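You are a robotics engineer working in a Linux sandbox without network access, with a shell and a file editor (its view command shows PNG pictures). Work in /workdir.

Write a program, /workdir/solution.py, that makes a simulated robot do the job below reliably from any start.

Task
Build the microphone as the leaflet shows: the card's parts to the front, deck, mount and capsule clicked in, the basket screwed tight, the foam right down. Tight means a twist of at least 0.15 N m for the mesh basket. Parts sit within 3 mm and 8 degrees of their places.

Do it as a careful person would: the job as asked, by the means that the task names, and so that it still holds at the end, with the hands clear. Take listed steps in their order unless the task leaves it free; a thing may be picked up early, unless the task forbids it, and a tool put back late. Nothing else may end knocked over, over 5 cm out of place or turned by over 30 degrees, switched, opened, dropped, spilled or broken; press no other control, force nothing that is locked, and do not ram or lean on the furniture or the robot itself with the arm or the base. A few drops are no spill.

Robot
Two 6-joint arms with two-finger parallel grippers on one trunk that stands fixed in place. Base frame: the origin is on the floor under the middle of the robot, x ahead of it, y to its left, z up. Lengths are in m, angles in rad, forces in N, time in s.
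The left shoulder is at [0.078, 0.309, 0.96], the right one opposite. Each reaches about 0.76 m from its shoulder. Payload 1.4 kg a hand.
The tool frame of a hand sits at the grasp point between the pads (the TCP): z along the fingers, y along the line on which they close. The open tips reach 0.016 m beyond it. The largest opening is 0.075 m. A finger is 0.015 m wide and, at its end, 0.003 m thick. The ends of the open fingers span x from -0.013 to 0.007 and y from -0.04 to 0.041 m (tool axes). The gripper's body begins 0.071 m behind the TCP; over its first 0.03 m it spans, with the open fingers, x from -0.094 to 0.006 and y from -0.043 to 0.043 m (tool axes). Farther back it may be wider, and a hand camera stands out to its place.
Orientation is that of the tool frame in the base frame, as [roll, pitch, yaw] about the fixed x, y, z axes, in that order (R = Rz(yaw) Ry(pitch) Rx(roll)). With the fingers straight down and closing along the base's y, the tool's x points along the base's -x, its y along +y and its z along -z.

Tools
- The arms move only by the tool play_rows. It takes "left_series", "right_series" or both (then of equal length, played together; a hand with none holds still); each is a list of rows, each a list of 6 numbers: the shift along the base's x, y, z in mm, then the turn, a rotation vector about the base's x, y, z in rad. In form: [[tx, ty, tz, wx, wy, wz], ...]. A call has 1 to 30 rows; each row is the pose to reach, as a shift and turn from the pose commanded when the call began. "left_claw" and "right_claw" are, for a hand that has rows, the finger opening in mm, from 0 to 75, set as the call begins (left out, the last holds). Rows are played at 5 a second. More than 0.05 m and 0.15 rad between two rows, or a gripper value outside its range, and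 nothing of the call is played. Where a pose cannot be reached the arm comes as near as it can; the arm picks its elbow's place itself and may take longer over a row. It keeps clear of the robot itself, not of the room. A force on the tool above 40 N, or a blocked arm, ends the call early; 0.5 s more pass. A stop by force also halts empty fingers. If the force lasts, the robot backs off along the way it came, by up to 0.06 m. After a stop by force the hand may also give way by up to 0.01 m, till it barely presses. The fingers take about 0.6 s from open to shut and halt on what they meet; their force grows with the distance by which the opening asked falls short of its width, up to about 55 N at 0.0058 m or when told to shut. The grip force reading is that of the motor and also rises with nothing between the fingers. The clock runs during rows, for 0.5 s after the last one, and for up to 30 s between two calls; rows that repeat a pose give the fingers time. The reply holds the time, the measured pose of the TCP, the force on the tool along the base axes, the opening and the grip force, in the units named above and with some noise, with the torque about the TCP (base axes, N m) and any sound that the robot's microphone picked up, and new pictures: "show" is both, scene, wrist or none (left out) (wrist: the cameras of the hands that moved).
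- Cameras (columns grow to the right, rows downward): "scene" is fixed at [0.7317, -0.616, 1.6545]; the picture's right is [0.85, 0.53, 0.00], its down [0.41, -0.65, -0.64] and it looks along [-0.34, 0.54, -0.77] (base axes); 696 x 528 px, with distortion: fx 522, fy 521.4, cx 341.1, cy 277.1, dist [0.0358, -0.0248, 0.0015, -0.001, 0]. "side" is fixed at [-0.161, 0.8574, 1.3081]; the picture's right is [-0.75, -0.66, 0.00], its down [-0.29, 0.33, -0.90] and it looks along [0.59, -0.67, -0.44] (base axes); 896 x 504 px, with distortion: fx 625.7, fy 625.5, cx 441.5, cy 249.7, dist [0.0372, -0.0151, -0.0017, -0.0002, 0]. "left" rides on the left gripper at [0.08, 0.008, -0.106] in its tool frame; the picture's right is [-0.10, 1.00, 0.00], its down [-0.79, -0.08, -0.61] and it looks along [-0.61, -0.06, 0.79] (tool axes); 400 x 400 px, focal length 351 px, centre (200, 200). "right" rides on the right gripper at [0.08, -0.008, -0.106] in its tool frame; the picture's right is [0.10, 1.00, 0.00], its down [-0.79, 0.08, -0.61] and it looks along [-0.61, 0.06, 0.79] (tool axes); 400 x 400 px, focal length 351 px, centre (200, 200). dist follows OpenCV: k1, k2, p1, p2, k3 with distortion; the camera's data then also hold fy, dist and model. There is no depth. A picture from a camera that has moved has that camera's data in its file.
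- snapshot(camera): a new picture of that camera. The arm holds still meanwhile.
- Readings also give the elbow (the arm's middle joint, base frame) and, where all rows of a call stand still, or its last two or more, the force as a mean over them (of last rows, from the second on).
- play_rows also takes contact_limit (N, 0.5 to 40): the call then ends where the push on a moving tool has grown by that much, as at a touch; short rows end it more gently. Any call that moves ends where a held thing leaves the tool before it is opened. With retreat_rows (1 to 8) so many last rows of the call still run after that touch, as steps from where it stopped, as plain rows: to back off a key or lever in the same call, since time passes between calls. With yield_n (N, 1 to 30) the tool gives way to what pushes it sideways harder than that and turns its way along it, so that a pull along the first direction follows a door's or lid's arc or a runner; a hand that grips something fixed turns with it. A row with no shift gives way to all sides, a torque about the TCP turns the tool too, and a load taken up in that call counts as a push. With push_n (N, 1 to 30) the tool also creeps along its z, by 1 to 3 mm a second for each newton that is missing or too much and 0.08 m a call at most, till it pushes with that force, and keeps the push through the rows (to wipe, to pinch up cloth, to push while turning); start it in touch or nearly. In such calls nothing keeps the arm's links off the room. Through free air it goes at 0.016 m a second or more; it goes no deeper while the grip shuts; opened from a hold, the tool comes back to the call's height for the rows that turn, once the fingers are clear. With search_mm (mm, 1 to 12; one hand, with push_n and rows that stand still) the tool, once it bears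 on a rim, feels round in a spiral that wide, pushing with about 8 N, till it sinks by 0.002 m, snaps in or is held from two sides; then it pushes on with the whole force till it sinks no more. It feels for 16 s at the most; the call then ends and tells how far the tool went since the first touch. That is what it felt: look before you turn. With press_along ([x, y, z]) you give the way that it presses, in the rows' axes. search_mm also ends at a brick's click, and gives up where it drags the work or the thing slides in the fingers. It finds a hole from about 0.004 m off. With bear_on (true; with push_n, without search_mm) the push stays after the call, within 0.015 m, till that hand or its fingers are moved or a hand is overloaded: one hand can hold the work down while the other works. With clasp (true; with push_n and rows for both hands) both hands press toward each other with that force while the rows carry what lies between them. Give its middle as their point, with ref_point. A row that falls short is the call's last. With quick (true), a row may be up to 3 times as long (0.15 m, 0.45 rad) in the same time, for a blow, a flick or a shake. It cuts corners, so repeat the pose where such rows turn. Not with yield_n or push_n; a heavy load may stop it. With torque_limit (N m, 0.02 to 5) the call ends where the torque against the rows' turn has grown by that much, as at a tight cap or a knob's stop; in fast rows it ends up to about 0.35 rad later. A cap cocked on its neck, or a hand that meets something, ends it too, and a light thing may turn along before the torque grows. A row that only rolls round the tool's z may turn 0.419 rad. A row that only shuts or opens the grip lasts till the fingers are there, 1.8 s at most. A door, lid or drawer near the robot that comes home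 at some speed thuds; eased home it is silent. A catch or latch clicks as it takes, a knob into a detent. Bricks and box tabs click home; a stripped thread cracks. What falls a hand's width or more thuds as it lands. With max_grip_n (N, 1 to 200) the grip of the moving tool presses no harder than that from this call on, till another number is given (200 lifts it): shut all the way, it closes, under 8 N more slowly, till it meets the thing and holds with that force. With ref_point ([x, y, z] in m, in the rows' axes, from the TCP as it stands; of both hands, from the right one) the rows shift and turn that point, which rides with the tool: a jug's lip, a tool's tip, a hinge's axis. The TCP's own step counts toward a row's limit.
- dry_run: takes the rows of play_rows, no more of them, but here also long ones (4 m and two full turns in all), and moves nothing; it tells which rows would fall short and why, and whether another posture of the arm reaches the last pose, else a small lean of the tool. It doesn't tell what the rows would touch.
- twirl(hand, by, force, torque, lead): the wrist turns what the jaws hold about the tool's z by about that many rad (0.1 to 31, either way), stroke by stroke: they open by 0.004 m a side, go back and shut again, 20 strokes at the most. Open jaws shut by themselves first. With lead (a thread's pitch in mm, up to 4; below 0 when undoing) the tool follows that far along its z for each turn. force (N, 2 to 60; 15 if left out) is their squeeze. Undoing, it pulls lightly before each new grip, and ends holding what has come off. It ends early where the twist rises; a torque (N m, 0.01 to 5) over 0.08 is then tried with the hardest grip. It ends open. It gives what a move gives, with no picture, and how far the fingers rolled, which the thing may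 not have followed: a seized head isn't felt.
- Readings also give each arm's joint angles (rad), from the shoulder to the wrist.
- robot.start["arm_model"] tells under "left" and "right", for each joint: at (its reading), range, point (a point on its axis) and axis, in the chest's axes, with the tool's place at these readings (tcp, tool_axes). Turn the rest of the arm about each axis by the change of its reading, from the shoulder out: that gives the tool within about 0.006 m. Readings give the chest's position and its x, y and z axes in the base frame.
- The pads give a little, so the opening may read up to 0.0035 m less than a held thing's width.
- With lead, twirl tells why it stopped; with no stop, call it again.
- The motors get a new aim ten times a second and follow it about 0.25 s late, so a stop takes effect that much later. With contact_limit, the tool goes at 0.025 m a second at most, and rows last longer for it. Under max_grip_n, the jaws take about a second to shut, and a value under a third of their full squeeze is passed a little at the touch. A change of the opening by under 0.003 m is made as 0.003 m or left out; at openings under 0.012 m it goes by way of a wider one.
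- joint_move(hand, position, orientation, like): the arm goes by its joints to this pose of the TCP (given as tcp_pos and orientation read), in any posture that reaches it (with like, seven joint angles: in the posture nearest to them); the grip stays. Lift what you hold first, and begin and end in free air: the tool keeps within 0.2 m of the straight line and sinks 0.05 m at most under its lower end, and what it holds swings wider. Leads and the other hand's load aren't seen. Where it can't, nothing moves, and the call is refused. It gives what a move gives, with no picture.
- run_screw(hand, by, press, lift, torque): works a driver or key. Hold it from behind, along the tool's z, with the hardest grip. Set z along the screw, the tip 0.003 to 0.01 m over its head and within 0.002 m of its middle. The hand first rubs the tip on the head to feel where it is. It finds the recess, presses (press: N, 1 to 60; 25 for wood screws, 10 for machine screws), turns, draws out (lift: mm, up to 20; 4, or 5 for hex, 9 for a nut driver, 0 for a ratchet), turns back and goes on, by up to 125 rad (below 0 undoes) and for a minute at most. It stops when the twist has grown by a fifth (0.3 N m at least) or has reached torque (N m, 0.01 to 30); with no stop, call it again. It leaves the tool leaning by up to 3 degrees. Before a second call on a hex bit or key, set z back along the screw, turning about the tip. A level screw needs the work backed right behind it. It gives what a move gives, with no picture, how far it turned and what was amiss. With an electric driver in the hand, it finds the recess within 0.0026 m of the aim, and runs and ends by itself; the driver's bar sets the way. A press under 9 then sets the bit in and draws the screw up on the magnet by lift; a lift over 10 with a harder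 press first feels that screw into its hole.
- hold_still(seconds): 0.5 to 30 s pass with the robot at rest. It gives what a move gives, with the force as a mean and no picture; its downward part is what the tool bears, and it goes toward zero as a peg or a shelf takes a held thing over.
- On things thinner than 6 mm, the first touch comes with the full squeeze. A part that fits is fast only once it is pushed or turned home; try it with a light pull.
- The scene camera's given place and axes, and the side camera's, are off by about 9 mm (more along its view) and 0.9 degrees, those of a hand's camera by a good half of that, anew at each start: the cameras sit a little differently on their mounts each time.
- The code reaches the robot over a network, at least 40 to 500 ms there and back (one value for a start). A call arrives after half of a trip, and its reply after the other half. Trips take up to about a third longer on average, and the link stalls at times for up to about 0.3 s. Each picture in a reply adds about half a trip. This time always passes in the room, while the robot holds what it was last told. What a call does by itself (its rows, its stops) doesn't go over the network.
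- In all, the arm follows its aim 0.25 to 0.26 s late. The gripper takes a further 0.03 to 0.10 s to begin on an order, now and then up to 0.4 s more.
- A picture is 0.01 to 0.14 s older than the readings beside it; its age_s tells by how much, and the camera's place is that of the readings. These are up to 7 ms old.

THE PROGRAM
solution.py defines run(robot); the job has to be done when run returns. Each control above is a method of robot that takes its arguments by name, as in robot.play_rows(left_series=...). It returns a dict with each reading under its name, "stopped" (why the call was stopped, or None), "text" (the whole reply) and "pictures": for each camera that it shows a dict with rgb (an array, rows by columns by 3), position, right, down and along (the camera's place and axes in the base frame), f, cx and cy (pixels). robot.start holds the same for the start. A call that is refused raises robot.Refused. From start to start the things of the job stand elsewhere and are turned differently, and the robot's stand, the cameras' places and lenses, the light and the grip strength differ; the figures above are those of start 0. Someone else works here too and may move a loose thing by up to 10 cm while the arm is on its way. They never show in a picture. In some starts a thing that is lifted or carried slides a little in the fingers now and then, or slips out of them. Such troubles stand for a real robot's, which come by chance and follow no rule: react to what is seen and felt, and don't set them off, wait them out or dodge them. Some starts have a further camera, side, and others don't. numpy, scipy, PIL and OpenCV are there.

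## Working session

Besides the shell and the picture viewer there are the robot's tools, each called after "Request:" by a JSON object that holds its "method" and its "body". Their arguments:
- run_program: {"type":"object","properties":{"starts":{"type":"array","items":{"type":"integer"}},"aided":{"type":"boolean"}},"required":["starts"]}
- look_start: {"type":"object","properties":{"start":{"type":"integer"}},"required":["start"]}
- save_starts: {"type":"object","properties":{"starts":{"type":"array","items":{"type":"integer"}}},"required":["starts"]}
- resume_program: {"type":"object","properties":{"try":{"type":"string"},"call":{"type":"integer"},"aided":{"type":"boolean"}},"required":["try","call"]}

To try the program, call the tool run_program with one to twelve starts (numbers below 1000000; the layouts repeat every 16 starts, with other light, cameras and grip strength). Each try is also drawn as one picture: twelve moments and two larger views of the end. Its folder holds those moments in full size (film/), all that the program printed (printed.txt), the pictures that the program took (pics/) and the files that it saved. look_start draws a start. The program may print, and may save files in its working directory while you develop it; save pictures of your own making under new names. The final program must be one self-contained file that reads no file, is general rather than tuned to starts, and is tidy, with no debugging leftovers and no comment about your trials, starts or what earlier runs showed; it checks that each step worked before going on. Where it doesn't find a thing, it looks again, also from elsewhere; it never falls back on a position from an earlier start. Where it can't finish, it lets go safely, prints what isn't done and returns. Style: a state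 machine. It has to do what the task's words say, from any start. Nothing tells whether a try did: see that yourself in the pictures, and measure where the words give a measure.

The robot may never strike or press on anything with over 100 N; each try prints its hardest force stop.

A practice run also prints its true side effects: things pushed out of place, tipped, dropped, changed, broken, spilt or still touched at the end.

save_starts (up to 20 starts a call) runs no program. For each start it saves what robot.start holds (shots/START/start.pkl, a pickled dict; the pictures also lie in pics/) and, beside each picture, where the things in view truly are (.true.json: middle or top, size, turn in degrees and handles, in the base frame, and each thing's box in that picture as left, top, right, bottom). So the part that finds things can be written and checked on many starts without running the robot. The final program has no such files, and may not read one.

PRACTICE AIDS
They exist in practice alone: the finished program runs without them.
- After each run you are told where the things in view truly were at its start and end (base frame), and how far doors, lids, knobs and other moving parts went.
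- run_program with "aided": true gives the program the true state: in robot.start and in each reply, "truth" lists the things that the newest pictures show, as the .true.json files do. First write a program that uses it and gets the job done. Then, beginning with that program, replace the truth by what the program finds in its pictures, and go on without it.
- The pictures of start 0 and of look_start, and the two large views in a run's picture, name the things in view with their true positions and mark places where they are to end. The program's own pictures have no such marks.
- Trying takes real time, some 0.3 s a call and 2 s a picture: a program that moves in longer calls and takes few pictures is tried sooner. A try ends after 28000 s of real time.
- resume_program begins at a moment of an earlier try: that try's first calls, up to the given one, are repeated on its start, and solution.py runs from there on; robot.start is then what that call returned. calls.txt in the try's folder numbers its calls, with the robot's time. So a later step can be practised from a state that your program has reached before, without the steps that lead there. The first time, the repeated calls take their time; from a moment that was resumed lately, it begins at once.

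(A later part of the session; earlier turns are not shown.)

```bash
cd /workdir; cat src/m2_arm.py
```

```text
# ----------------------------------------------------------------------------- the arms

STIFFNESS = np.array([80., 80, 80, 10, 10, 10])
FRICTION_LAG = np.array([[7., 22, 14, 20, 18, 17], [7, 32, 20, 23, 18, 17]]) * 1e-3
JOINT_JERK = np.array([1., 2, 2, 2.5, 2.5, 2.5]) * 1e-3
JOINT_SETS = np.array(list(itertools.product((0., 1.), repeat=6)))[1:]
HAND_MASS_CENTRE = np.array([-0.03, 0, -0.1])
WIDE_OPEN, MOST_ROWS, MOST_GIVE = 0.075, 30, 0.115
HOISTING = 1.28  # what the joints' friction makes of a weight that is being raised

# What the readings leave out: joint offsets, the shoulder's and the camera's seats, and sag.
ARM_ERROR_MEAN = np.r_[np.zeros(10), -0.008, np.zeros(7), 0.028, 0.0, 0.125, 0.15, 0.15]
ARM_ERROR_SPREAD = np.r_[0.02, 0.02, 0.02, 0.045, 0.035, 0.035, [0.006] * 3, 0.006, 0.01, 0.002,
                         0.005, 0.004, 0.008, [0.008] * 3, 0.02, 0.015, 0.05, 0.04, 0.03]


class Trouble(Exception):
    """A step did not work out."""


class Unknown:
    """A Gaussian belief about some numbers, with the best guess in value."""

    def __init__(self, spread, mean=0.0):
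        self.root = np.diag(spread)
        self.mean = np.zeros(len(spread)) + mean
        self.value = self.mean.copy()


def compliance(q, point):
    """How far the TCP gives for each newton of an upright force at a point of the tool."""
    return norm(jacobian(q)[..., :3, :] @ (jacobian(q, point)[..., 2, :] / STIFFNESS)[..., None] @ np.ones(1))


def pushing(forces, lever):
    """Wrenches at the TCP for downward forces that act at the end of a lever from it."""
    down = -Z * np.asarray(forces, float)[..., None]
    return np.concatenate(np.broadcast_arrays(down, np.cross(lever, down)), -1)


def bent_joints(motors, errors):
    """True joint angles for motor angles, given the arm's errors."""
    tool, places, axes = chain(motors)
    levers = transform(tool, HAND_MASS_CENTRE)[..., None, :] - places
    load = (axes * np.cross(levers, -Z)).sum(-1)
    return motors + errors[..., :6] + load * np.insert(errors[..., 18:], 0, 0, -1)


class Arm:
    """One arm: its readings, its last command and the calibration that links them to the room."""

    def __init__(self, hand, reply):
        self.hand = hand
        self.errors = Unknown(ARM_ERROR_SPREAD, ARM_ERROR_MEAN)
        self.trim = np.eye(4)
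        self.lag = FRICTION_LAG
        self.read(reply)
        self.command, self.unsynchronised = self.motors, 0
        picture = reply["pictures"][hand]
        camera = frame(picture["position"], np.array([picture[k] for k in ("right", "down", "along")]).T)
        self.mount = inverse(self.nominal_pose(self.motors)) @ camera
        self.held, self.grip, self.width, self.burden = None, np.eye(4), 0.0, 0.0

    def _read_motors(self, reply):
        q = np.array(reply[self.hand + "_joint angles"])[[0, 1, 3, 4, 5, 6]]
        q = (q - [0, 0, 0, 0, np.pi / 2, 0]) * JOINT_SIGN[self.hand]
        roll, pitch, yaw = reply[self.hand + "_orientation"]
        pose = frame(reply[self.hand + "_tcp_pos"], about(Z, yaw) @ about(Y, pitch) @ about(X, roll))
        weight = np.array([7., 7, 7, 1, 1, 1])
        A = np.vstack([jacobian(q) * weight[:, None], np.eye(6)])
        b = np.r_[difference(pose, self.nominal_pose(q)) * weight, np.zeros(6)]
        return q + np.linalg.lstsq(A, b, rcond=None)[0]

    def read(self, reply):
        self.motors = self._read_motors(reply)
        self.opening = reply[self.hand + "_grip_width"]
        self.force = np.array(reply[self.hand + "_contact_force"])
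        self.torque = np.array(reply[self.hand + "_wrist_torque"])

    def nominal_pose(self, motors):
        return shifted(chain(motors)[0], SHOULDER[self.hand])

    def base(self, errors=None):
        errors = self.errors.value if errors is None else errors
        return shifted(small_motion(errors[..., 6:12]), SHOULDER[self.hand])

    def camera_seat(self, errors=None):
        errors = self.errors.value if errors is None else errors
        return self.mount @ small_motion(errors[..., 12:18])

    def joints(self):
        return bent_joints(self.motors, self.errors.value)

    def pose(self, q=None):
        return self.base() @ chain(self.joints() if q is None else q)[0] @ self.trim

    def motors_for(self, q):
        motors = q - self.errors.value[:6]
        return motors - (bent_joints(motors, self.errors.value) - q)

    def solve(self, poses):
        """True joint angles for tool poses, and how far they stay within the joints' ranges."""
        q = solve_joints(inverse(self.base()) @ poses @ inverse(self.trim))
        motors = q - self.errors.value[:6]
        room = np.minimum(motors - JOINT_LOW, JOINT_HIGH - motors).min(-1)
        return np.nan_to_num(q), np.nan_to_num(room, nan=-1.0)

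    def joints_for(self, poses):
        q, room = self.solve(poses)
        if np.min(room) < -0.03:
            raise Trouble("a pose is out of reach")
        return q


class Rig:
    """Both arms, driven in joint space through the robot's pose rows."""

    def __init__(self, robot):
        self.robot = robot
        self.reply = robot.start
        self.arms = {hand: Arm(hand, robot.start) for hand in HANDS}
        self.sounds = collections.Counter()

    def other(self, arm):
        return next(a for a in self.arms.values() if a is not arm)

    def call(self, control, **arguments):
        self.reply = getattr(self.robot, control)(**arguments)
        for arm in self.arms.values():
            arm.read(self.reply)
        self.sounds.update(re.findall(r"\w+", str(self.reply.get("heard"))))
        return self.reply

    def clips(self):
        """How many clips are fast, going by the sounds of their catching and letting go."""
        return self.sounds["snap"] - self.sounds["pop"]

    def synchronise(self, arm):
        """Make the robot's idea of the commanded pose the same as this program's, from which it slowly drifts."""
        motors = np.clip(arm.motors, JOINT_LOW - 0.04, JOINT_HIGH + 0.04)
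        T = arm.nominal_pose(motors)
        angles = [np.arctan2(T[2, 1], T[2, 2]), -np.arcsin(T[2, 0]), np.arctan2(T[1, 0], T[0, 0])]
        arm.unsynchronised = 0
        with contextlib.suppress(self.robot.Refused):
            self.call("joint_move", hand=arm.hand, position=T[:3, 3].tolist(), orientation=[float(a) for a in angles],
                      like=list(self.reply[arm.hand + "_joint angles"]))
            arm.command = motors

    @staticmethod
    def rows_for(arm, commands):
        """Motor commands, with as many more between them as the robot's limit on a row asks for."""
        rows = [arm.command]
        for command in np.clip(commands, JOINT_LOW - 0.04, JOINT_HIGH + 0.04):
            step = difference(arm.nominal_pose(command), arm.nominal_pose(rows[-1]))
            parts = 1 + int(max(norm(step[:3]) / 0.042, norm(step[3:]) / 0.13))
            rows.extend(np.linspace(rows[-1], command, parts + 1)[1:])
        return np.array(rows[1:])

    def play(self, arm, commands, **options):
        """Play motor commands, one for each row. Returns why the robot stopped early, or None."""
        rows = self.rows_for(arm, commands)
        for batch in np.split(rows, range(MOST_ROWS, len(rows), MOST_ROWS)):
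            series = difference(arm.nominal_pose(batch), arm.nominal_pose(arm.command)) * [1e3, 1e3, 1e3, 1, 1, 1]
            reply = self.call("play_rows", **{arm.hand + "_series": series.tolist()}, **options)
            arm.command = arm.motors if reply["stopped"] else batch[-1]
            arm.unsynchronised += 1
            amiss = re.search("out of reach|leant on something", reply["text"])
            if reply["stopped"] or amiss:
                self.synchronise(arm)
                return reply["stopped"] or amiss[0]
        return None

    def follow(self, arm, path, push=None, free=True, **options):
        """Move along true joint angles, leading each joint by what its friction and its load hold back.

        push is a force and torque on the tool's surroundings, for each row, that is kept up at the end.
        After a free move, what the joints fell short by improves the estimate of their friction.
        With a burden every call ends at rest, since the robot takes a large lead at its end for a blocked arm.
        """
        if arm.unsynchronised > 10 and push is None and not arm.burden:
            self.synchronise(arm)
        path = np.asarray(path)
        steps = np.diff([arm.joints(), *path], axis=0)
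        way = np.sign(steps) * (np.abs(steps).sum(0) > 0.0015)
        motors = arm.motors_for(path)
        wrench = np.r_[Z * arm.burden, ORIGIN] + (0 if push is None else push)
        strained = motors + np.einsum("...ij,...i->...j", jacobian(path), wrench) / STIFFNESS
        commands = strained + np.where(way > 0, arm.lag[0], arm.lag[1]) * way
        commands = [*commands, commands[-1], commands[-1], *[strained[-1]] * (1 + bool(arm.burden))]
        if arm.burden and len(path) > 1 and len(self.rows_for(arm, commands)) > MOST_ROWS:
            for half in np.array_split(path, 2):
                self.follow(arm, half)
            return
        if stopped := self.play(arm, commands, **options):
            raise Trouble(f"a move ended early ({stopped})")
        if free and push is None and not arm.burden:
            short = np.clip((motors[-1] - arm.motors) * way[-1], -0.01, 0.02)
            arm.lag = np.clip(arm.lag + 0.7 * short * [way[-1] > 0, way[-1] < 0], -0.005, 0.055)

    def glide(self, arm, goal, step=0.01, **options):
        """Move the tool to a pose in a straight line."""
        start = arm.pose()
        change = difference(goal, start)
        rows = 2 + int((norm(change[:3]) + 0.1 * norm(change[3:])) / step)
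        t = np.linspace(0, 1, rows + 1)[1:, None]
        self.follow(arm, arm.joints_for(nudged(start, change * (1.5 * t - 0.5 * t ** 3))), **options)

    def settle(self, arm, goal, point=ORIGIN, tolerance=0.0005, tries=8, upright=0.7):
        """Bring a point of the tool to its place by small steps of as few joints as will do. Returns how far off it stays."""
        weight, before, setbacks = np.array([1, 1, upright, 0.03, 0.03, 0.03]), np.inf, 0
        for _ in range(tries):
            error = difference(goal @ frame(point), arm.pose() @ frame(point)) * weight
            J = jacobian(arm.joints(), point) * weight[:, None]
            used = J * JOINT_SETS[:, None]
            steps = np.linalg.solve(np.swapaxes(used, 1, 2) @ used + 1e-5 * np.eye(6), (error @ used)[..., None])[..., 0]
            left = np.hypot(norm(steps @ J.T - error), norm(JOINT_SETS * norm(J.T) * JOINT_JERK))
            setbacks += error[2] < 0.002 and norm(error) > max(0.006, 0.8 * before)
            if norm(error) < max(tolerance, left.min()) or setbacks > 1:
                break
            before = norm(error)
            self.follow(arm, [arm.joints() + steps[left.argmin()]])
        return norm(difference(goal @ frame(point), arm.pose() @ frame(point))[:3])

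    def relax(self, arm):
        """Take the strain out of the joints."""
        arm.burden = 0.0
        self.play(arm, np.linspace(arm.command, arm.motors, 5)[1:])

    def grip(self, arm, opening, force=200, rows=1):
        options = {arm.hand + "_claw": float(np.clip(opening, 0, WIDE_OPEN) * 1e3), "max_grip_n": force}
        return self.play(arm, [arm.command] * rows, **options)

    def photograph(self, *arms):
        """New pictures from these arms' cameras."""
        rows = {arm.hand + "_series": [[0.0] * 6] for arm in arms}
        return self.call("play_rows", show="wrist", **rows)["pictures"]
```

```bash
cd /workdir; cat src/m9_choose.py
```

```text
# ----------------------------------------------------------------------------- choosing holds

LOOKING_OPENING, SPARE_OPENING, RELEASE_OPENING = 0.018, 0.007, 0.008
STANDOFF, LIFT, HOVER = 0.05, 0.04, 0.012
STROKE_STEP, STROKE_OPENING, TAMPING_OPENING = 0.1, 0.014, 0.008


def backed_off(tools, distance):
    """Tool poses drawn away from a part, half upward and half backward."""
    return shifted(tools, unit(Z - tools[..., :3, 2]) * distance)


def lean(tools):
    """How far the fingers point away from straight down."""
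    return np.arccos(np.clip(-tools[..., 2, 2], -1, 1))


def facing_for(card):
    """The foot's yaw at which the card goes in with the side toward the robot that a hand can now get at."""
    return np.copysign(np.pi / 2, card.pose[:3, 1] @ (Z - X / 2))


class Transfer(NamedTuple):
    """An arm, a hold on a part, and where the part goes with it: to a goal on the mat, or else home.

    The hold is given for the part after one of its turns. With through it can press the part right in;
    with sliding it does not lift the part.
    """
    cost: float
    arm: Arm
    hold: np.ndarray
    width: float
    goal: np.ndarray = None
    turn: np.ndarray = np.eye(4)
    through: bool = False
    sliding: bool = False


def cheapest(moves):
    return min((move for move in moves if np.isfinite(move.cost)), key=lambda move: move.cost, default=None)


class Chooser:
    """Finds the arm and the hold for a part's next move; a part in a hand keeps both.

    With daring it uses up so many of the safety margins round the things and at the ends of the joints' ranges.
    With sliding it finds short moves over the mat, for a part that is too heavy to carry so far out.
    """

    def __init__(self, bench, part, daring=0, sliding=False):
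        self.bench, self.part, self.blocks, self.sliding = bench, part, bench.blocks([part]), sliding
        self.bystanders = bench.bystanders(part)
        self.holder = bench.holder(part)
        self.arms, self.holds = list(bench.rig.arms.values()), part.holds
        self.least_gap = (-0.003 if self.holder else 0.0008) - 0.0025 * daring
        self.least_room = (0.02 if self.holder else 0.08) / (1 + daring)
        if self.holder:
            self.arms = [self.holder]
            self.holds = Holds(inverse(self.holder.grip)[None], np.array([self.holder.opening]), np.zeros(1))

    def _rate(self, arm, stages, wanted):
        """What it costs to pass through the stages, each a table of tool poses by hold with the fingers' play."""
        solved = [arm.solve(tools) for tools, _ in stages]
        room = np.min([room for _, room in solved], 0)
        failures = self.bench.failures_near(arm, stages[0][0])
        usable = wanted & (room > self.least_room) & (failures < 3)
        gap, berth = np.full((2, *room.shape), 0.02)
        for (q, _), (_, play) in zip(solved, stages):
            for width in np.unique(self.holds.widths):
                rows = usable & (self.holds.widths == width)
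                if rows.any():
                    space = Space(arm, self.blocks, opening=min(width + play, WIDE_OPEN))
                    gap[rows] = np.minimum(gap[rows], space.clearance(q[rows]))
                    rows &= gap > self.least_gap
                    berth[rows] = np.minimum(berth[rows], space.gap(q[rows], self.bystanders))
            usable &= gap > self.least_gap
        cramp = 0.002 / (np.maximum(gap, 0) + 0.002) - 2000 * np.minimum(gap, 0) + 0.01 / np.maximum(berth, 0.001)
        return np.where(usable, 0.12 / np.maximum(room, 0.02) + cramp + 4 * failures, np.inf)

    def _give(self, arm, tools, force):
        """How far the arm gives under a force along the part's axis, as a share of what the robot puts up with."""
        if not force:
            return np.zeros(tools.shape[:-2])
        return force * compliance(arm.solve(tools)[0], inverse(self.holds.poses)[:, :3, 3]) / MOST_GIVE

    def resting(self, arm, poses, wanted=True):
        """Costs of taking the part up from these poses, or of putting it down there, by pose and hold."""
        tools = poses[:, None] @ self.holds.poses
        stages = [(tools, SPARE_OPENING), (backed_off(tools, 0.012), SPARE_OPENING),
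                  (backed_off(tools, 0.028), SPARE_OPENING), (backed_off(tools, STANDOFF), LOOKING_OPENING),
                  (shifted(tools, Z * LIFT * (not self.sliding)), 0)]
        give = self._give(arm, tools, (0.8 if self.sliding else HOISTING) * self.part.weight)
        return self._rate(arm, stages, wanted & (give < 1)) + self.holds.penalties + 0.5 * (1 + tools[..., 2, 2]) + 2 * give ** 2

    def taking(self, arm):
        return np.zeros(1) if self.holder else self.resting(arm, self.part.pose[None])[0]

    def homing(self, arm, turns, wanted=True):
        """Costs of bringing the part to its home, by turn and hold, and which of them can press it right in."""
        part = self.part
        tools = (part.home() @ turns)[:, None] @ self.holds.poses
        upright = wanted & ((turns[:, None] @ self.holds.poses)[..., 2, 3] > part.shape.centre[2] - 0.014)
        give, costs = self._give(arm, tools, part.click), []
        for rise, allowed in ((0, upright & (lean(tools) < (0.55 if part.click else 0.75))), (part.engaged, upright)):
            low = shifted(tools, Z * rise)
            stages = [(low, 0), (low, RELEASE_OPENING), (backed_off(low, 0.04), RELEASE_OPENING),
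                      (shifted(tools, Z * (part.mouths[0] + HOVER)), 0)]
            costs.append(self._rate(arm, stages, allowed) + 1.5 * np.minimum(lean(tools), 0.8) ** 2)
        through = np.isfinite(costs[0])
        return np.where(through, costs[0] + 1.5 * give ** 2, costs[1] + 5), through

    def straight_home(self, turns=None):
        turns, moves = self.part.turns if turns is None else turns, []
        for arm in self.arms:
            taking = self.taking(arm)
            costs, through = self.homing(arm, turns, np.isfinite(taking))
            turn, hold = np.unravel_index((costs + taking).argmin(), costs.shape)
            moves.append(Transfer(costs[turn, hold] + taking[hold], arm, turns[turn] @ self.holds.poses[hold],
                                  self.holds.widths[hold], None, turns[turn], through[turn, hold]))
        return cheapest(moves)

    def to_one_of(self, poses, costs):
        """The cheapest way to put the part down in one of these poses, which have costs of their own."""
        moves = []
        for arm in self.arms if len(poses) else ():
            taking = self.taking(arm)
            total = self.resting(arm, poses, np.isfinite(taking) & np.isfinite(costs)[:, None]) + taking + costs[:, None]
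            goal, hold = np.unravel_index(total.argmin(), total.shape)
            moves.append(Transfer(total[goal, hold], arm, self.holds.poses[hold], self.holds.widths[hold], poses[goal],
                                  sliding=self.sliding))
        return cheapest(moves)

    def room_at(self, poses):
        """How far the part would stay from the things round it, in each of these poses on the mat."""
        raised = np.maximum(transform(poses, self.part.skin), [-1, -1, MAT + 0.004])
        return np.min([block.distance(raised).min(-1) for block in self.blocks if block.top() > MAT + 0.003], 0)

    def spots(self):
        """The part's ways of lying, each at a few places on the mat that are well apart and have room for it."""
        x, y = grid(np.linspace(-0.06, 0.06, 5), np.linspace(-0.24, 0.24, 25))
        places = frame(transform(self.bench.board, np.c_[x, y, 0 * x]))
        chosen = []
        for attitude in attitudes(self.part, self.part.rests):
            options = places @ attitude
            corners = transform(inverse(self.bench.board) @ options, self.part.skin)
            merit = np.minimum(self.room_at(options), 0.04) - 0.1 * norm(places[:, :2, 3] - (0.35, 0))
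            merit[(self.room_at(options) < 0.012) | (np.abs(corners[..., :2]) > MAT_HALF).any((1, 2))] = -np.inf
            for _ in range(8):
                if np.isfinite(merit.max()):
                    chosen.append(options[merit.argmax()])
                    merit[norm(options[:, :3, 3] - chosen[-1][:3, 3]) < 0.05] = -np.inf
        return np.reshape(chosen, (-1, 4, 4))

    def by_way_of_the_mat(self):
        """A move to a pose on the mat from which the part can go straight home, or else to a roomier one."""
        part, poses = self.part, self.spots()
        if not part.round:
            poses = (poses[:, None] @ part.turns).reshape(-1, 4, 4)
        onward = 30 + 10 * norm(poses[:, :2, 3] - (0.35, 0))
        for arm in self.arms if len(poses) else ():
            homing = self.homing(arm, part.turns)[0].min(0)
            onward = np.minimum(onward, (self.resting(arm, poses, np.isfinite(homing)) + homing).min(1))
        return self.to_one_of(poses, onward + 2.0 * (poses[:, 2, 2] > 0.9) * (part.shape is MOUNT))

    def putting_down(self):
        """A move of the held part to a near place on the mat."""
        poses = (self.spots()[:, None] @ self.part.turns).reshape(-1, 4, 4)
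        return self.to_one_of(poses, 5 * norm(poses[:, :3, 3] - self.holder.pose()[:3, 3]))

    def next_move(self):
        return self.straight_home() or self.by_way_of_the_mat()

    def tamping(self):
        """The arm and the tool pose that have the fingertips' front edges on the middle of the part's top."""
        part, options = self.part, []
        azimuth, tilt = grid(ALL_ROUND if part.round else ACROSS_WIDTH, np.radians(np.arange(15, 61, 5)))
        top = part.shape.corners[:, 2].max()
        tools = part.pose @ hold_poses(azimuth, tilt, TIP_HALF * np.cos(tilt), top + TIP_HALF * np.sin(tilt))
        for arm in self.arms:
            q, room = arm.solve(shifted(tools, Z * np.array([0.03, 0, -part.rise()])[:, None, None]))
            gaps = Space(arm, self.blocks, opening=TAMPING_OPENING).clearance(q.reshape(-1, 6)).reshape(room.shape)
            costs = np.where((room.min(0) > 0.05) & (gaps.min(0) > 0.001), tilt + 0.05 / room.min(0), np.inf)
            options.append((costs.min(), arm, tools[costs.argmin()]))
        cost, arm, tool = min(options, key=lambda option: option[0])
        if np.isinf(cost):
            raise Trouble(f"no hand can push the {part.name}")
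        return arm, tool

    def screwing_stroke(self):
        """The arm and the tool poses, relative to the part's place, for the longest clockwise stroke round it."""
        place, best = self.part.pose[:3, 3], (0.5, None, None)
        for arm, tilt in itertools.product(self.arms, np.radians(np.arange(15, 46, 5))):
            azimuths = heading(place - SHOULDER[arm.hand]) + np.arange(12, -13, -1) * STROKE_STEP
            tilts = np.full(len(azimuths), tilt)
            holds = hold_poses(azimuths, tilts, 0.013 * np.tan(tilts - 0.2), 0.027)
            q, room = arm.solve(shifted(holds, place))
            gaps = Space(arm, self.blocks, opening=self.holds.widths[0] + STROKE_OPENING).clearance(q)
            calm = np.abs(np.gradient(q[:, 1:4], axis=0)).max(1) < 0.65 * STROKE_STEP
            runs = itertools.groupby(range(len(q)), (calm & (room > 0.18) & (gaps > 0.01)).__getitem__)
            run = max((list(run) for usable, run in runs if usable), key=len, default=[])
            if len(run) > 3:
                best = max(best, (len(run) * STROKE_STEP - 1.3 * tilt + 1.2, arm, holds[run]), key=lambda option: option[0])
        return best[1:]

    def _awkwardness(self, poses):
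        """How badly the foot would stand in these poses, for the arms' reach and for room."""
        far = norm(poses[..., None, :2, 3] - np.array([SHOULDER[hand][:2] for hand in HANDS]))
        return 25 * far.max(-1) + 10 * far.min(-1) + 25 * np.maximum(0.03 - self.room_at(poses), 0)

    def _rehearse(self, foot_pose):
        """How many parts would have no way home, with the foot in this pose."""
        parts, stuck = self.bench.parts, 0
        poses = [part.pose for part in parts]
        self.part.pose = foot_pose
        for part in parts[1:]:
            move = Chooser(self.bench, part).next_move()
            stuck += 1 if move is None else 0.3 * (move.cost > 30)
            part.pose = part.home()
        for part, pose in zip(parts, poses):
            part.pose = pose
        return stuck

    def building_site(self):
        """The pose of the foot at which the arms work best: near them, and turned to suit the way the card lies."""
        yaw = facing_for(self.bench.parts[1])
        x, y = grid(np.linspace(-0.035, 0.035, 6), np.linspace(-0.1, 0.1, 15))
        poses = self.bench.board @ frame(np.c_[x, y, 0 * x], about(Z, yaw))
        poses = poses[self.room_at(poses) > 0.009]
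        poses = np.vstack([poses, frame(self.part.pose[None, :3, 3], self.bench.board[:3, :3] @ about(Z, yaw))])
        tried = []
        for pose in distinct(poses[np.argsort(self._awkwardness(poses))], self.part.turns, ORIGIN, 0.025, 1, 5):
            tried.append((self._rehearse(pose), pose))
            if not tried[-1][0]:
                break
        return min(tried, key=lambda option: option[0])[1]

    def _poses_round(self, site):
        """Poses of the foot on the mat round a site, with room for it."""
        x, y, yaw = grid((-0.02, 0, 0.02), (-0.03, 0, 0.03), np.radians(np.arange(-120, 121, 15)))
        poses = nudged(site, np.c_[x, y, 0 * x, 0 * x, 0 * x, yaw])
        on_board = np.abs(transform(inverse(self.bench.board), poses[:, :3, 3])[:, 0]) < 0.045
        return poses[(self.room_at(poses) > 0.009) & on_board | (x == 0) & (y == 0)]

    def _poses_by_sliding(self):
        """Poses to which the foot can slide in one short move, with room for it on the way."""
        x, y, yaw = grid((-0.06, -0.03, 0), (-0.04, 0, 0.04), np.radians(np.arange(-45, 46, 15)))
        ways = nudged(self.part.pose, np.c_[x, y, 0 * x, 0 * x, 0 * x, yaw] * np.array([0.3, 0.65, 1])[:, None, None])
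        on_board = transform(inverse(self.bench.board), ways[-1, :, :3, 3])[:, 0] > -0.045
        return ways[-1, (self.room_at(ways).min(0) > 0.009) & on_board | (x == 0) & (y == 0)]

    def toward(self, site):
        """A move of the foot that brings it nearer to a pose; None if it is near enough or no move helps."""
        def remoteness(poses):
            return 40 * norm(poses[..., :2, 3] - site[:2, 3]) + 4 * np.abs(heading((inverse(site) @ poses)[..., :2, 0]))

        poses = self._poses_by_sliding() if self.sliding else self._poses_round(site)
        gains = remoteness(self.part.pose) - remoteness(poses)
        return self.to_one_of(poses, np.where(gains > (1.5 if self.sliding else 0.8), -gains, np.inf))
```

```bash
cd /workdir; cat src/md_job.py; cat dev/x_pop4.py
```

```text
# ----------------------------------------------------------------------------- the job

MOST_TROUBLES, MOST_MOVES, MOST_MISSES, MOST_PUSHES, MOST_DARING = 12, 16, 2, 4, 2
MOST_SITES, MOST_FOOT_MOVES = 3, 7
SEATED = 0.0022


class State(enum.Enum):
    SURVEY = "survey"
    LOCATE = "locate"
    CHOOSE = "choose"
    PLACE_FOOT = "place_foot"
    TAKE = "take"
    SLIDE = "slide"
    SET_DOWN = "set_down"
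    INSERT = "insert"
    CHECK = "check"
    PUSH_HOME = "push_home"
    TIGHTEN = "tighten"
    NEXT_PART = "next_part"
    RECOVER = "recover"
    FINISH = "finish"
    GIVE_UP = "give_up"


class Job:
    """The state machine. Each state is a method that does one step, checks it and returns the next state."""

    def __init__(self, robot):
        self.robot, self.rig = robot, Rig(robot)
        self.bench = Bench(self.rig)
        self.hands = Hands(self.bench)
        self.scout, self.fitter = Scout(self.hands), Fitter(self.hands)
        self.screwer = Screwer(self.fitter, next(part for part in self.bench.parts if part.shape is BASKET))
        self.to_do = list(self.bench.parts)
        self.site = self.move = self.aim = None
        self.sites, self.counts = 0, collections.Counter()

    @property
    def part(self):
        return self.to_do[0]

    def run(self, state=State.SURVEY):
        while state:
            try:
                state = getattr(self, state.value)()
            except (Trouble, self.robot.Refused) as trouble:
                print(f"{state.value}: {trouble}")
                state = self.after(state, trouble)
        print(self.outcome())

    def outcome(self):
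        if self.to_do:
            return "Not done: " + ", ".join(part.name for part in self.to_do) + "."
        if self.bench.open_clips(self.bench.parts[-1]) > 0:
            return "Not done: all parts are on, but a clip has come open."
        return "The microphone is built."

    def after(self, state, trouble):
        """The state that deals with a trouble."""
        if isinstance(trouble, Lost):
            self.bench.lose(trouble.part)
        elif state in (State.TAKE, State.SLIDE, State.SET_DOWN, State.INSERT):
            self.bench.failures.append((self.move.arm.hand, self.aim))
            self.counts["misses"] += 1
            if state is State.TAKE and not self.move.arm.held:
                self.bench.lose(self.part)
        self.counts["troubles"] += 1
        if state in (State.FINISH, State.GIVE_UP):
            return state if self.counts["troubles"] < MOST_TROUBLES + 3 else None
        return State.RECOVER if self.counts["troubles"] <= MOST_TROUBLES else State.GIVE_UP

    def survey(self):
        for arm in self.rig.arms.values():
            self.rig.synchronise(arm)
        self.bench.lost = self.scout.survey()
        return State.LOCATE

    def locate(self):
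        for part in list(self.bench.lost):
            self.scout.locate(part)
            self.bench.lost.remove(part)
        return State.CHOOSE

    def choosers(self):
        """Ever more daring choosers of the part's next move."""
        return (Chooser(self.bench, self.part, daring) for daring in range(MOST_DARING + 1))

    def choose(self):
        part, bench = self.part, self.bench
        held = bench.holder(part)
        if part is bench.foot:
            return State.PLACE_FOOT
        if not held and part.is_guided():
            return State.CHECK
        bench.built = bench.beneath(part)
        if not held and part.shape is CARD and facing_for(part) * heading(self.site[:2, 0]) < 0 and self.sites < MOST_SITES:
            self.to_do.insert(0, bench.foot)
            self.site, self.counts["moves"] = None, 0
            return State.PLACE_FOOT
        if not held and part.ends and abs(part.pose[2, 2]) < 0.7:
            self.scout.tell_ends(part)
        self.counts["moves"] += 1
        onward = self.counts["moves"] <= MOST_MOVES and not (held and self.counts["misses"] >= MOST_MISSES)
        for chooser in self.choosers():
            self.move = onward and chooser.next_move() or held and chooser.putting_down()
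            if self.move:
                return State.TAKE
        if not held:
            bench.lose(part)
        raise Trouble(f"no hand has a way to move the {part.name}")

    def place_foot(self):
        foot, bench = self.part, self.bench
        held = bench.holder(foot)
        if self.site is None:
            self.site, self.sites = Chooser(bench, foot).building_site(), self.sites + 1
        self.counts["moves"] += 1
        onward = self.counts["moves"] <= MOST_FOOT_MOVES
        for chooser in self.choosers() if held else (Chooser(bench, foot), Chooser(bench, foot, sliding=True)):
            self.move = onward and chooser.toward(self.site) or held and chooser.putting_down()
            if self.move:
                return State.TAKE
        if held:
            raise Trouble("there is no place to put the foot")
        return State.NEXT_PART

    def take(self):
        arm = self.move.arm
        self.aim = self.part.pose @ inverse(self.move.turn) @ self.move.hold
        if arm.held:
            arm.grip = arm.grip @ inverse(self.move.turn)
        else:
            self.hands.take(self.part, self.move)
            self.counts["misses"] = 0
            if self.move.sliding:
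                return State.SLIDE
            self.hands.lift(arm)
        return State.INSERT if self.move.goal is None else State.SET_DOWN

    def slide(self):
        self.hands.slide(self.move.arm, self.move.goal)
        return State.CHOOSE

    def set_down(self):
        self.aim = self.move.goal @ self.move.hold
        self.hands.put(self.move.arm, self.move.goal)
        return State.CHOOSE

    def insert(self):
        self.aim = self.part.home() @ self.move.hold
        self.fitter.insert(self.move.arm, self.move.through)
        return State.CHECK

    def check(self):
        part = self.part
        self.fitter.measure(part, self.scout.face(part))
        if part not in self.bench.built:
            self.bench.built.append(part)
        clipped = self.bench.open_clips(part) <= 0
        if part.shape is BASKET and not (self.counts["tight"] and clipped):
            return State.TIGHTEN if part.rise() < part.engaged + SEATED else State.PUSH_HOME
        return State.NEXT_PART if part.rise() < SEATED and (clipped or not part.click) else State.PUSH_HOME

    def push_home(self):
        part = self.part
        self.counts["pushes"] += 1
        if self.counts["pushes"] > MOST_PUSHES:
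            return State.GIVE_UP
        move = Chooser(self.bench, part).straight_home(part.turns[:1]) if part.squeeze else None
        if move:
            self.hands.take(part, move)
            self.fitter.push_home(move.arm)
            self.hands.let_go(move.arm)
        else:
            self.fitter.tamp(part)
        return State.CHECK

    def tighten(self):
        self.screwer.tighten()
        self.counts["tight"] = 1
        return State.CHECK

    def next_part(self):
        self.to_do.pop(0)
        self.counts.clear()
        self.bench.failures.clear()
        return State.CHOOSE if self.to_do else State.FINISH

    def recover(self):
        for arm in self.rig.arms.values():
            self.hands.come_clear(arm)
        return State.SURVEY if self.bench.foot.pose is None else State.LOCATE

    def finish(self):
        for arm in self.rig.arms.values():
            self.hands.park(arm)

    def give_up(self):
        for arm in self.rig.arms.values():
            self.hands.come_clear(arm)
            if arm.held:
                self.hands.lay_down(arm)
        return State.FINISH


def run(robot):
    Job(robot).run()

def _exp(self):
    basket, rig = self.basket, self.rig; deck = basket.base
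    arm, holds = Chooser(self.bench, basket).screwing_stroke(); middle = len(holds) // 2
    self.hands.get_ready(arm, self.width + LOOKING_OPENING)
    self.hands.reach(arm, backed_off(shifted(holds[middle], basket.pose[:3, 3]), STANDOFF))
    self.fitter.measure(basket, arm)
    tools0 = shifted(holds, basket.pose[:3, 3]); rig.glide(arm, tools0[middle]); axis = basket.pose[:3, 3]
    def refasten(heights):
        tool = tools0[middle]
        for h in heights:
            if self.bench.open_clips(basket) <= 0: return
            low = shifted(tool, Z * (deck.pose[2, 3] + h - transform(tool, [0, 0, FINGER_TIP])[2]))
            rig.glide(arm, low, 0.005); rig.settle(arm, low, Z * 0.01, 0.0007, 4)
            arm.grip = inverse(arm.pose()) @ deck.pose; out = []
            tip = lambda: f'{(transform(arm.pose(), [0, 0, FINGER_TIP])[2] - deck.pose[2, 3]) * 1e3:.1f} {true_rel(rig, deck)[-15:]}'
            out.append(tip()); rig.grip(arm, 0, 55); out.append(tip())
            for force in (26, 32):
                if self.bench.open_clips(basket) > 0:
                    self.fitter.press(arm, force); out.append(f'{force}:{tip()} w{arm.opening * 1e3:.1f}')
            rig.relax(arm); rig.grip(arm, self.width + STROKE_OPENING, rows=3)
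            tr('EXP refasten', h, 'open', self.bench.open_clips(basket), out, true_rel(rig, deck))
        rig.glide(arm, tool, 0.005)
        if self.bench.open_clips(basket) > 0: tr('STUCK'); raise Stop
    def stroke(squeeze, push, step, n, anchored=False, up=0.0, limit=0.036, lift=False):
        tools = shifted(tools0, Z * up)
        self.swing(arm, tools, 0); rig.settle(arm, tools[0], tolerance=0.0007, tries=2)
        c, behind, out, res = rig.clips(), 0.0, [], '-'
        rig.grip(arm, 0, squeeze); T0 = arm.pose()
        for i in range(n):
            before = arm.pose()
            if anchored:
                ts = frame(axis) @ turned(Z, -(step * (i + np.array([0.34, 0.67, 1])))) @ frame(-axis) @ T0
                rig.follow(arm, arm.joints_for(ts), pushing(push, axis - ts[:, :3, 3]))
            else: self.twist(arm, behind, behind + step, push)
            went = difference(before, arm.pose())[5]
            if rig.clips() < c:
                self.twist(arm, 0, step / 2 - went - FREE_TWIST, push); res = 'POP'
                if lift: rig.relax(arm); rig.glide(arm, shifted(arm.pose(), Z * 0.004), 0.002, free=False)
                break
            self.turned += went; behind += step - went; out.append(f'{behind * 1e3:.0f}')
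        D = arm.pose() @ inverse(T0); d = difference(arm.pose(), frame(axis) @ turned(Z, heading(D[:2, 0])) @ frame(-axis) @ T0)
        rig.relax(arm); rig.grip(arm, self.width + STROKE_OPENING, rows=3)
        tr('EXP', squeeze, push, step, 'anch' * anchored, up, f'turned {self.turned:.2f} drift{d[:5] * 1e3}', res, len(out), ' '.join(out[-14:]), true_rel(rig, basket)[4:], true_rel(rig, deck)[-12:])
        if self.bench.open_clips(basket) > 0:
            self.swing(arm, tools, middle); refasten((0.03, 0.015, 0.012, 0.0095, 0.007))
        return res
    stroke(14, 8, .2, 12)
    stroke(25, 8, .04, 22, True); stroke(25, 8, .04, 22, True)
    stroke(25, 8, .04, 22, False, 0.03); stroke(25, 8, .04, 22, True, 0.03)
    stroke(19, 5, .04, 22)
    for _ in range(2): stroke(25, 8, .04, 22, lift=True)
    raise Stop
Screwer.tighten = _exp
```

```bash
cd /workdir; grep -n "def hold_poses" -A22 src/m6_parts.py; grep -n "TIP_HALF\|FINGER_TIP" src/*.py | head -30; grep -n "def open_clips" -A8 src/m8_bench.py; grep -n "^DECK\|^BASKET\|^TUBE\|^FINGER" -A6 src/m4_shapes.py | head -70
```

```text
18:def hold_poses(azimuth, tilt, along, height):
19-    """Tool poses with the middle of the fingertips at a height, and so far beyond the part's axis."""
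20-    axes = tool_axes(azimuth, tilt)
21-    tips = np.stack(np.broadcast_arrays(along * np.cos(azimuth), along * np.sin(azimuth), height), -1)
22-    return frame(tips - axes[..., 2] * FINGER_TIP, axes)
23-
24-
25-def hold_rows(width, azimuth, tilt, along, height, penalty):
26-    return [(pose, width / 1e3, penalty) for pose in hold_poses(azimuth, tilt, along, height)]
27-
28-
29-def from_above(width, azimuths, floor, overlap, penalty=0.0):
30-    """Holds whose fingers come down to a floor and cover so much of the part above it; lengths in mm."""
31-    azimuth, tilt = grid(azimuths, np.radians(np.arange(-30, 51, 10)))
32-    along = overlap / 2e3 * np.tan(tilt - 0.3)
33-    return hold_rows(width, azimuth, tilt, along, floor / 1e3 + TIP_HALF * np.abs(np.sin(tilt)), penalty)
34-
35-
36-def from_aside(width, azimuths, height, past, penalty=0.0, sides=(-1, 1)):
37-    """Holds whose fingers reach so far past the part's axis at a height; lengths in mm."""
38-    azimuth, side, tilt = grid(azimuths, sides, np.radians(np.arange(50, 111, 10)))
39-    along = side * (past / 1e3 - TIP_HALF * np.abs(np.cos(tilt)))
40-    return hold_rows(width, azimuth, side * tilt, along, np.full(len(tilt), height / 1e3), penalty)
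src/m3_plan.py:6:FINGER_TIP, FINGER_FRONT = 0.0162, 0.0068
src/m3_plan.py:52:    return np.interp(z, [-0.05, -0.044, -0.035, -0.02, 0, FINGER_TIP], [-0.093, -0.073, -0.056, -0.039, -0.02, -0.007])
src/m3_plan.py:56:    return np.interp(z, [-0.064, -0.0097, FINGER_TIP], [0.0295, 0.007, 0.0025])
src/m4_shapes.py:114:        back = -0.0067 - 0.695 * (FINGER_TIP - z)
src/m4_shapes.py:116:    return Shape(*(Solid("finger", section(a) + section(b)) for a, b in ((FINGER_TIP, -0.0097), (-0.0097, -0.064))))
src/m6_parts.py:7:TIP_HALF = 0.0068
src/m6_parts.py:22:    return frame(tips - axes[..., 2] * FINGER_TIP, axes)
src/m6_parts.py:33:    return hold_rows(width, azimuth, tilt, along, floor / 1e3 + TIP_HALF * np.abs(np.sin(tilt)), penalty)
src/m6_parts.py:39:    along = side * (past / 1e3 - TIP_HALF * np.abs(np.cos(tilt)))
src/m9_choose.py:180:        tools = part.pose @ hold_poses(azimuth, tilt, TIP_HALF * np.cos(tilt), top + TIP_HALF * np.sin(tilt))
src/mc_fitter.py:163:        self.rig.settle(arm, shifted(tool, Z * 0.003), Z * FINGER_TIP, 0.001)
src/mc_fitter.py:166:            push = pushing(force, tool[:3, :3] @ [TIP_HALF, 0, FINGER_TIP])
src/mc_fitter.py:233:        low = shifted(tool, Z * (deck.pose[2, 3] + 0.008 - transform(tool, [TIP_HALF, 0, FINGER_TIP])[2]))
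79:    def open_clips(self, part):
80-        """How many of the clips from the foot up to this part have not caught."""
81-        return sum(bool(other.click) for other in self.parts[:self.parts.index(part) + 1]) - self.rig.clips()
82-
83-    def microphone(self):
84-        """All that is built, as one part in the foot's frame."""
85-        whole = copy.copy(self.foot)
86-        whole.shape = Shape(*(Solid(MATERIALS[solid.material], transform(inverse(whole.pose) @ part.pose, solid.corners))
87-                              for part in self.built for solid in part.shape.solids))
119:FINGERS = {side: finger_shape(side) for side in (-1, 1)}
120-MAT_HALF = np.array([0.094, 0.274])
121-MAT_GRID = np.array([0.047, 0.04893])
122-BOARD = Shape(cuboid("mat", 93.6, 273.9, (-1, 0), 0.006), cuboid("wood", 100, 280, (-9, -0.05), 0.3))
123-RACK_PLACE, HOLDER_PLACE = np.array([-0.045, 0.13, 0]), np.array([-0.045, -0.13, 0])
124-RACK = Shape(cuboid("wood", 7, 21, (0, 9.5)),
125-             *(cuboid("wood", (1.5 * a, 7 * a), (13.5 * b, 21 * b), (9.5, 30)) for a in (-1, 1) for b in (-1, 1)))
--
138:TUBE = Shape(drum("blue", 22.9, 0, 79.7), drum("any", 20.8, -0.05, 1), drum("any", 20.8, 78.7, 79.75))
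139:DECK = Shape(drum("black", 19.4, 0, 6), drum("steel", 22.8, 6, 15.2), drum("brass", 19.6, 15.2, 21.6),
140-             drum("black", 11.4, 20.6, 21.63), cuboid("hole", 8.4, 5.9, (20.6, 21.66)))
141-MOUNT = Shape(Solid("orange", np.array([(a * (8 - cut), b * (5.5 - cut), z) for a in (-1, 1) for b in (-1, 1)
142-                                        for cut, z in ((1.2, 0), (0, 2), (0, 29))]) / 1e3),
143-              cuboid("slot", 4.3, 1.7, (28, 29.05)))
144-CAPSULE = Shape(drum("brass", 16, -4.8, 4.8, frame((0, 0, 0.0273), about(X, np.pi / 2))),
145-                cuboid("white", 6.9, 4.7, (8.5, 12.6)), cuboid("steel", 4, 1.3, (0, 8.5)))
146:BASKET = Shape(drum("steel", 22.9, 0, 14), lathed("mesh", [(22.5, 14), (22.5, 60), (20.5, 65), (17, 68), (6, 69.8)]),
147-               drum("any", 20, -0.05, 1))
148-FOAM = Shape(lathed("red", [(28.8, 0), (28.8, 50), (26.2, 58.2), (17.4, 63.2)]))
```

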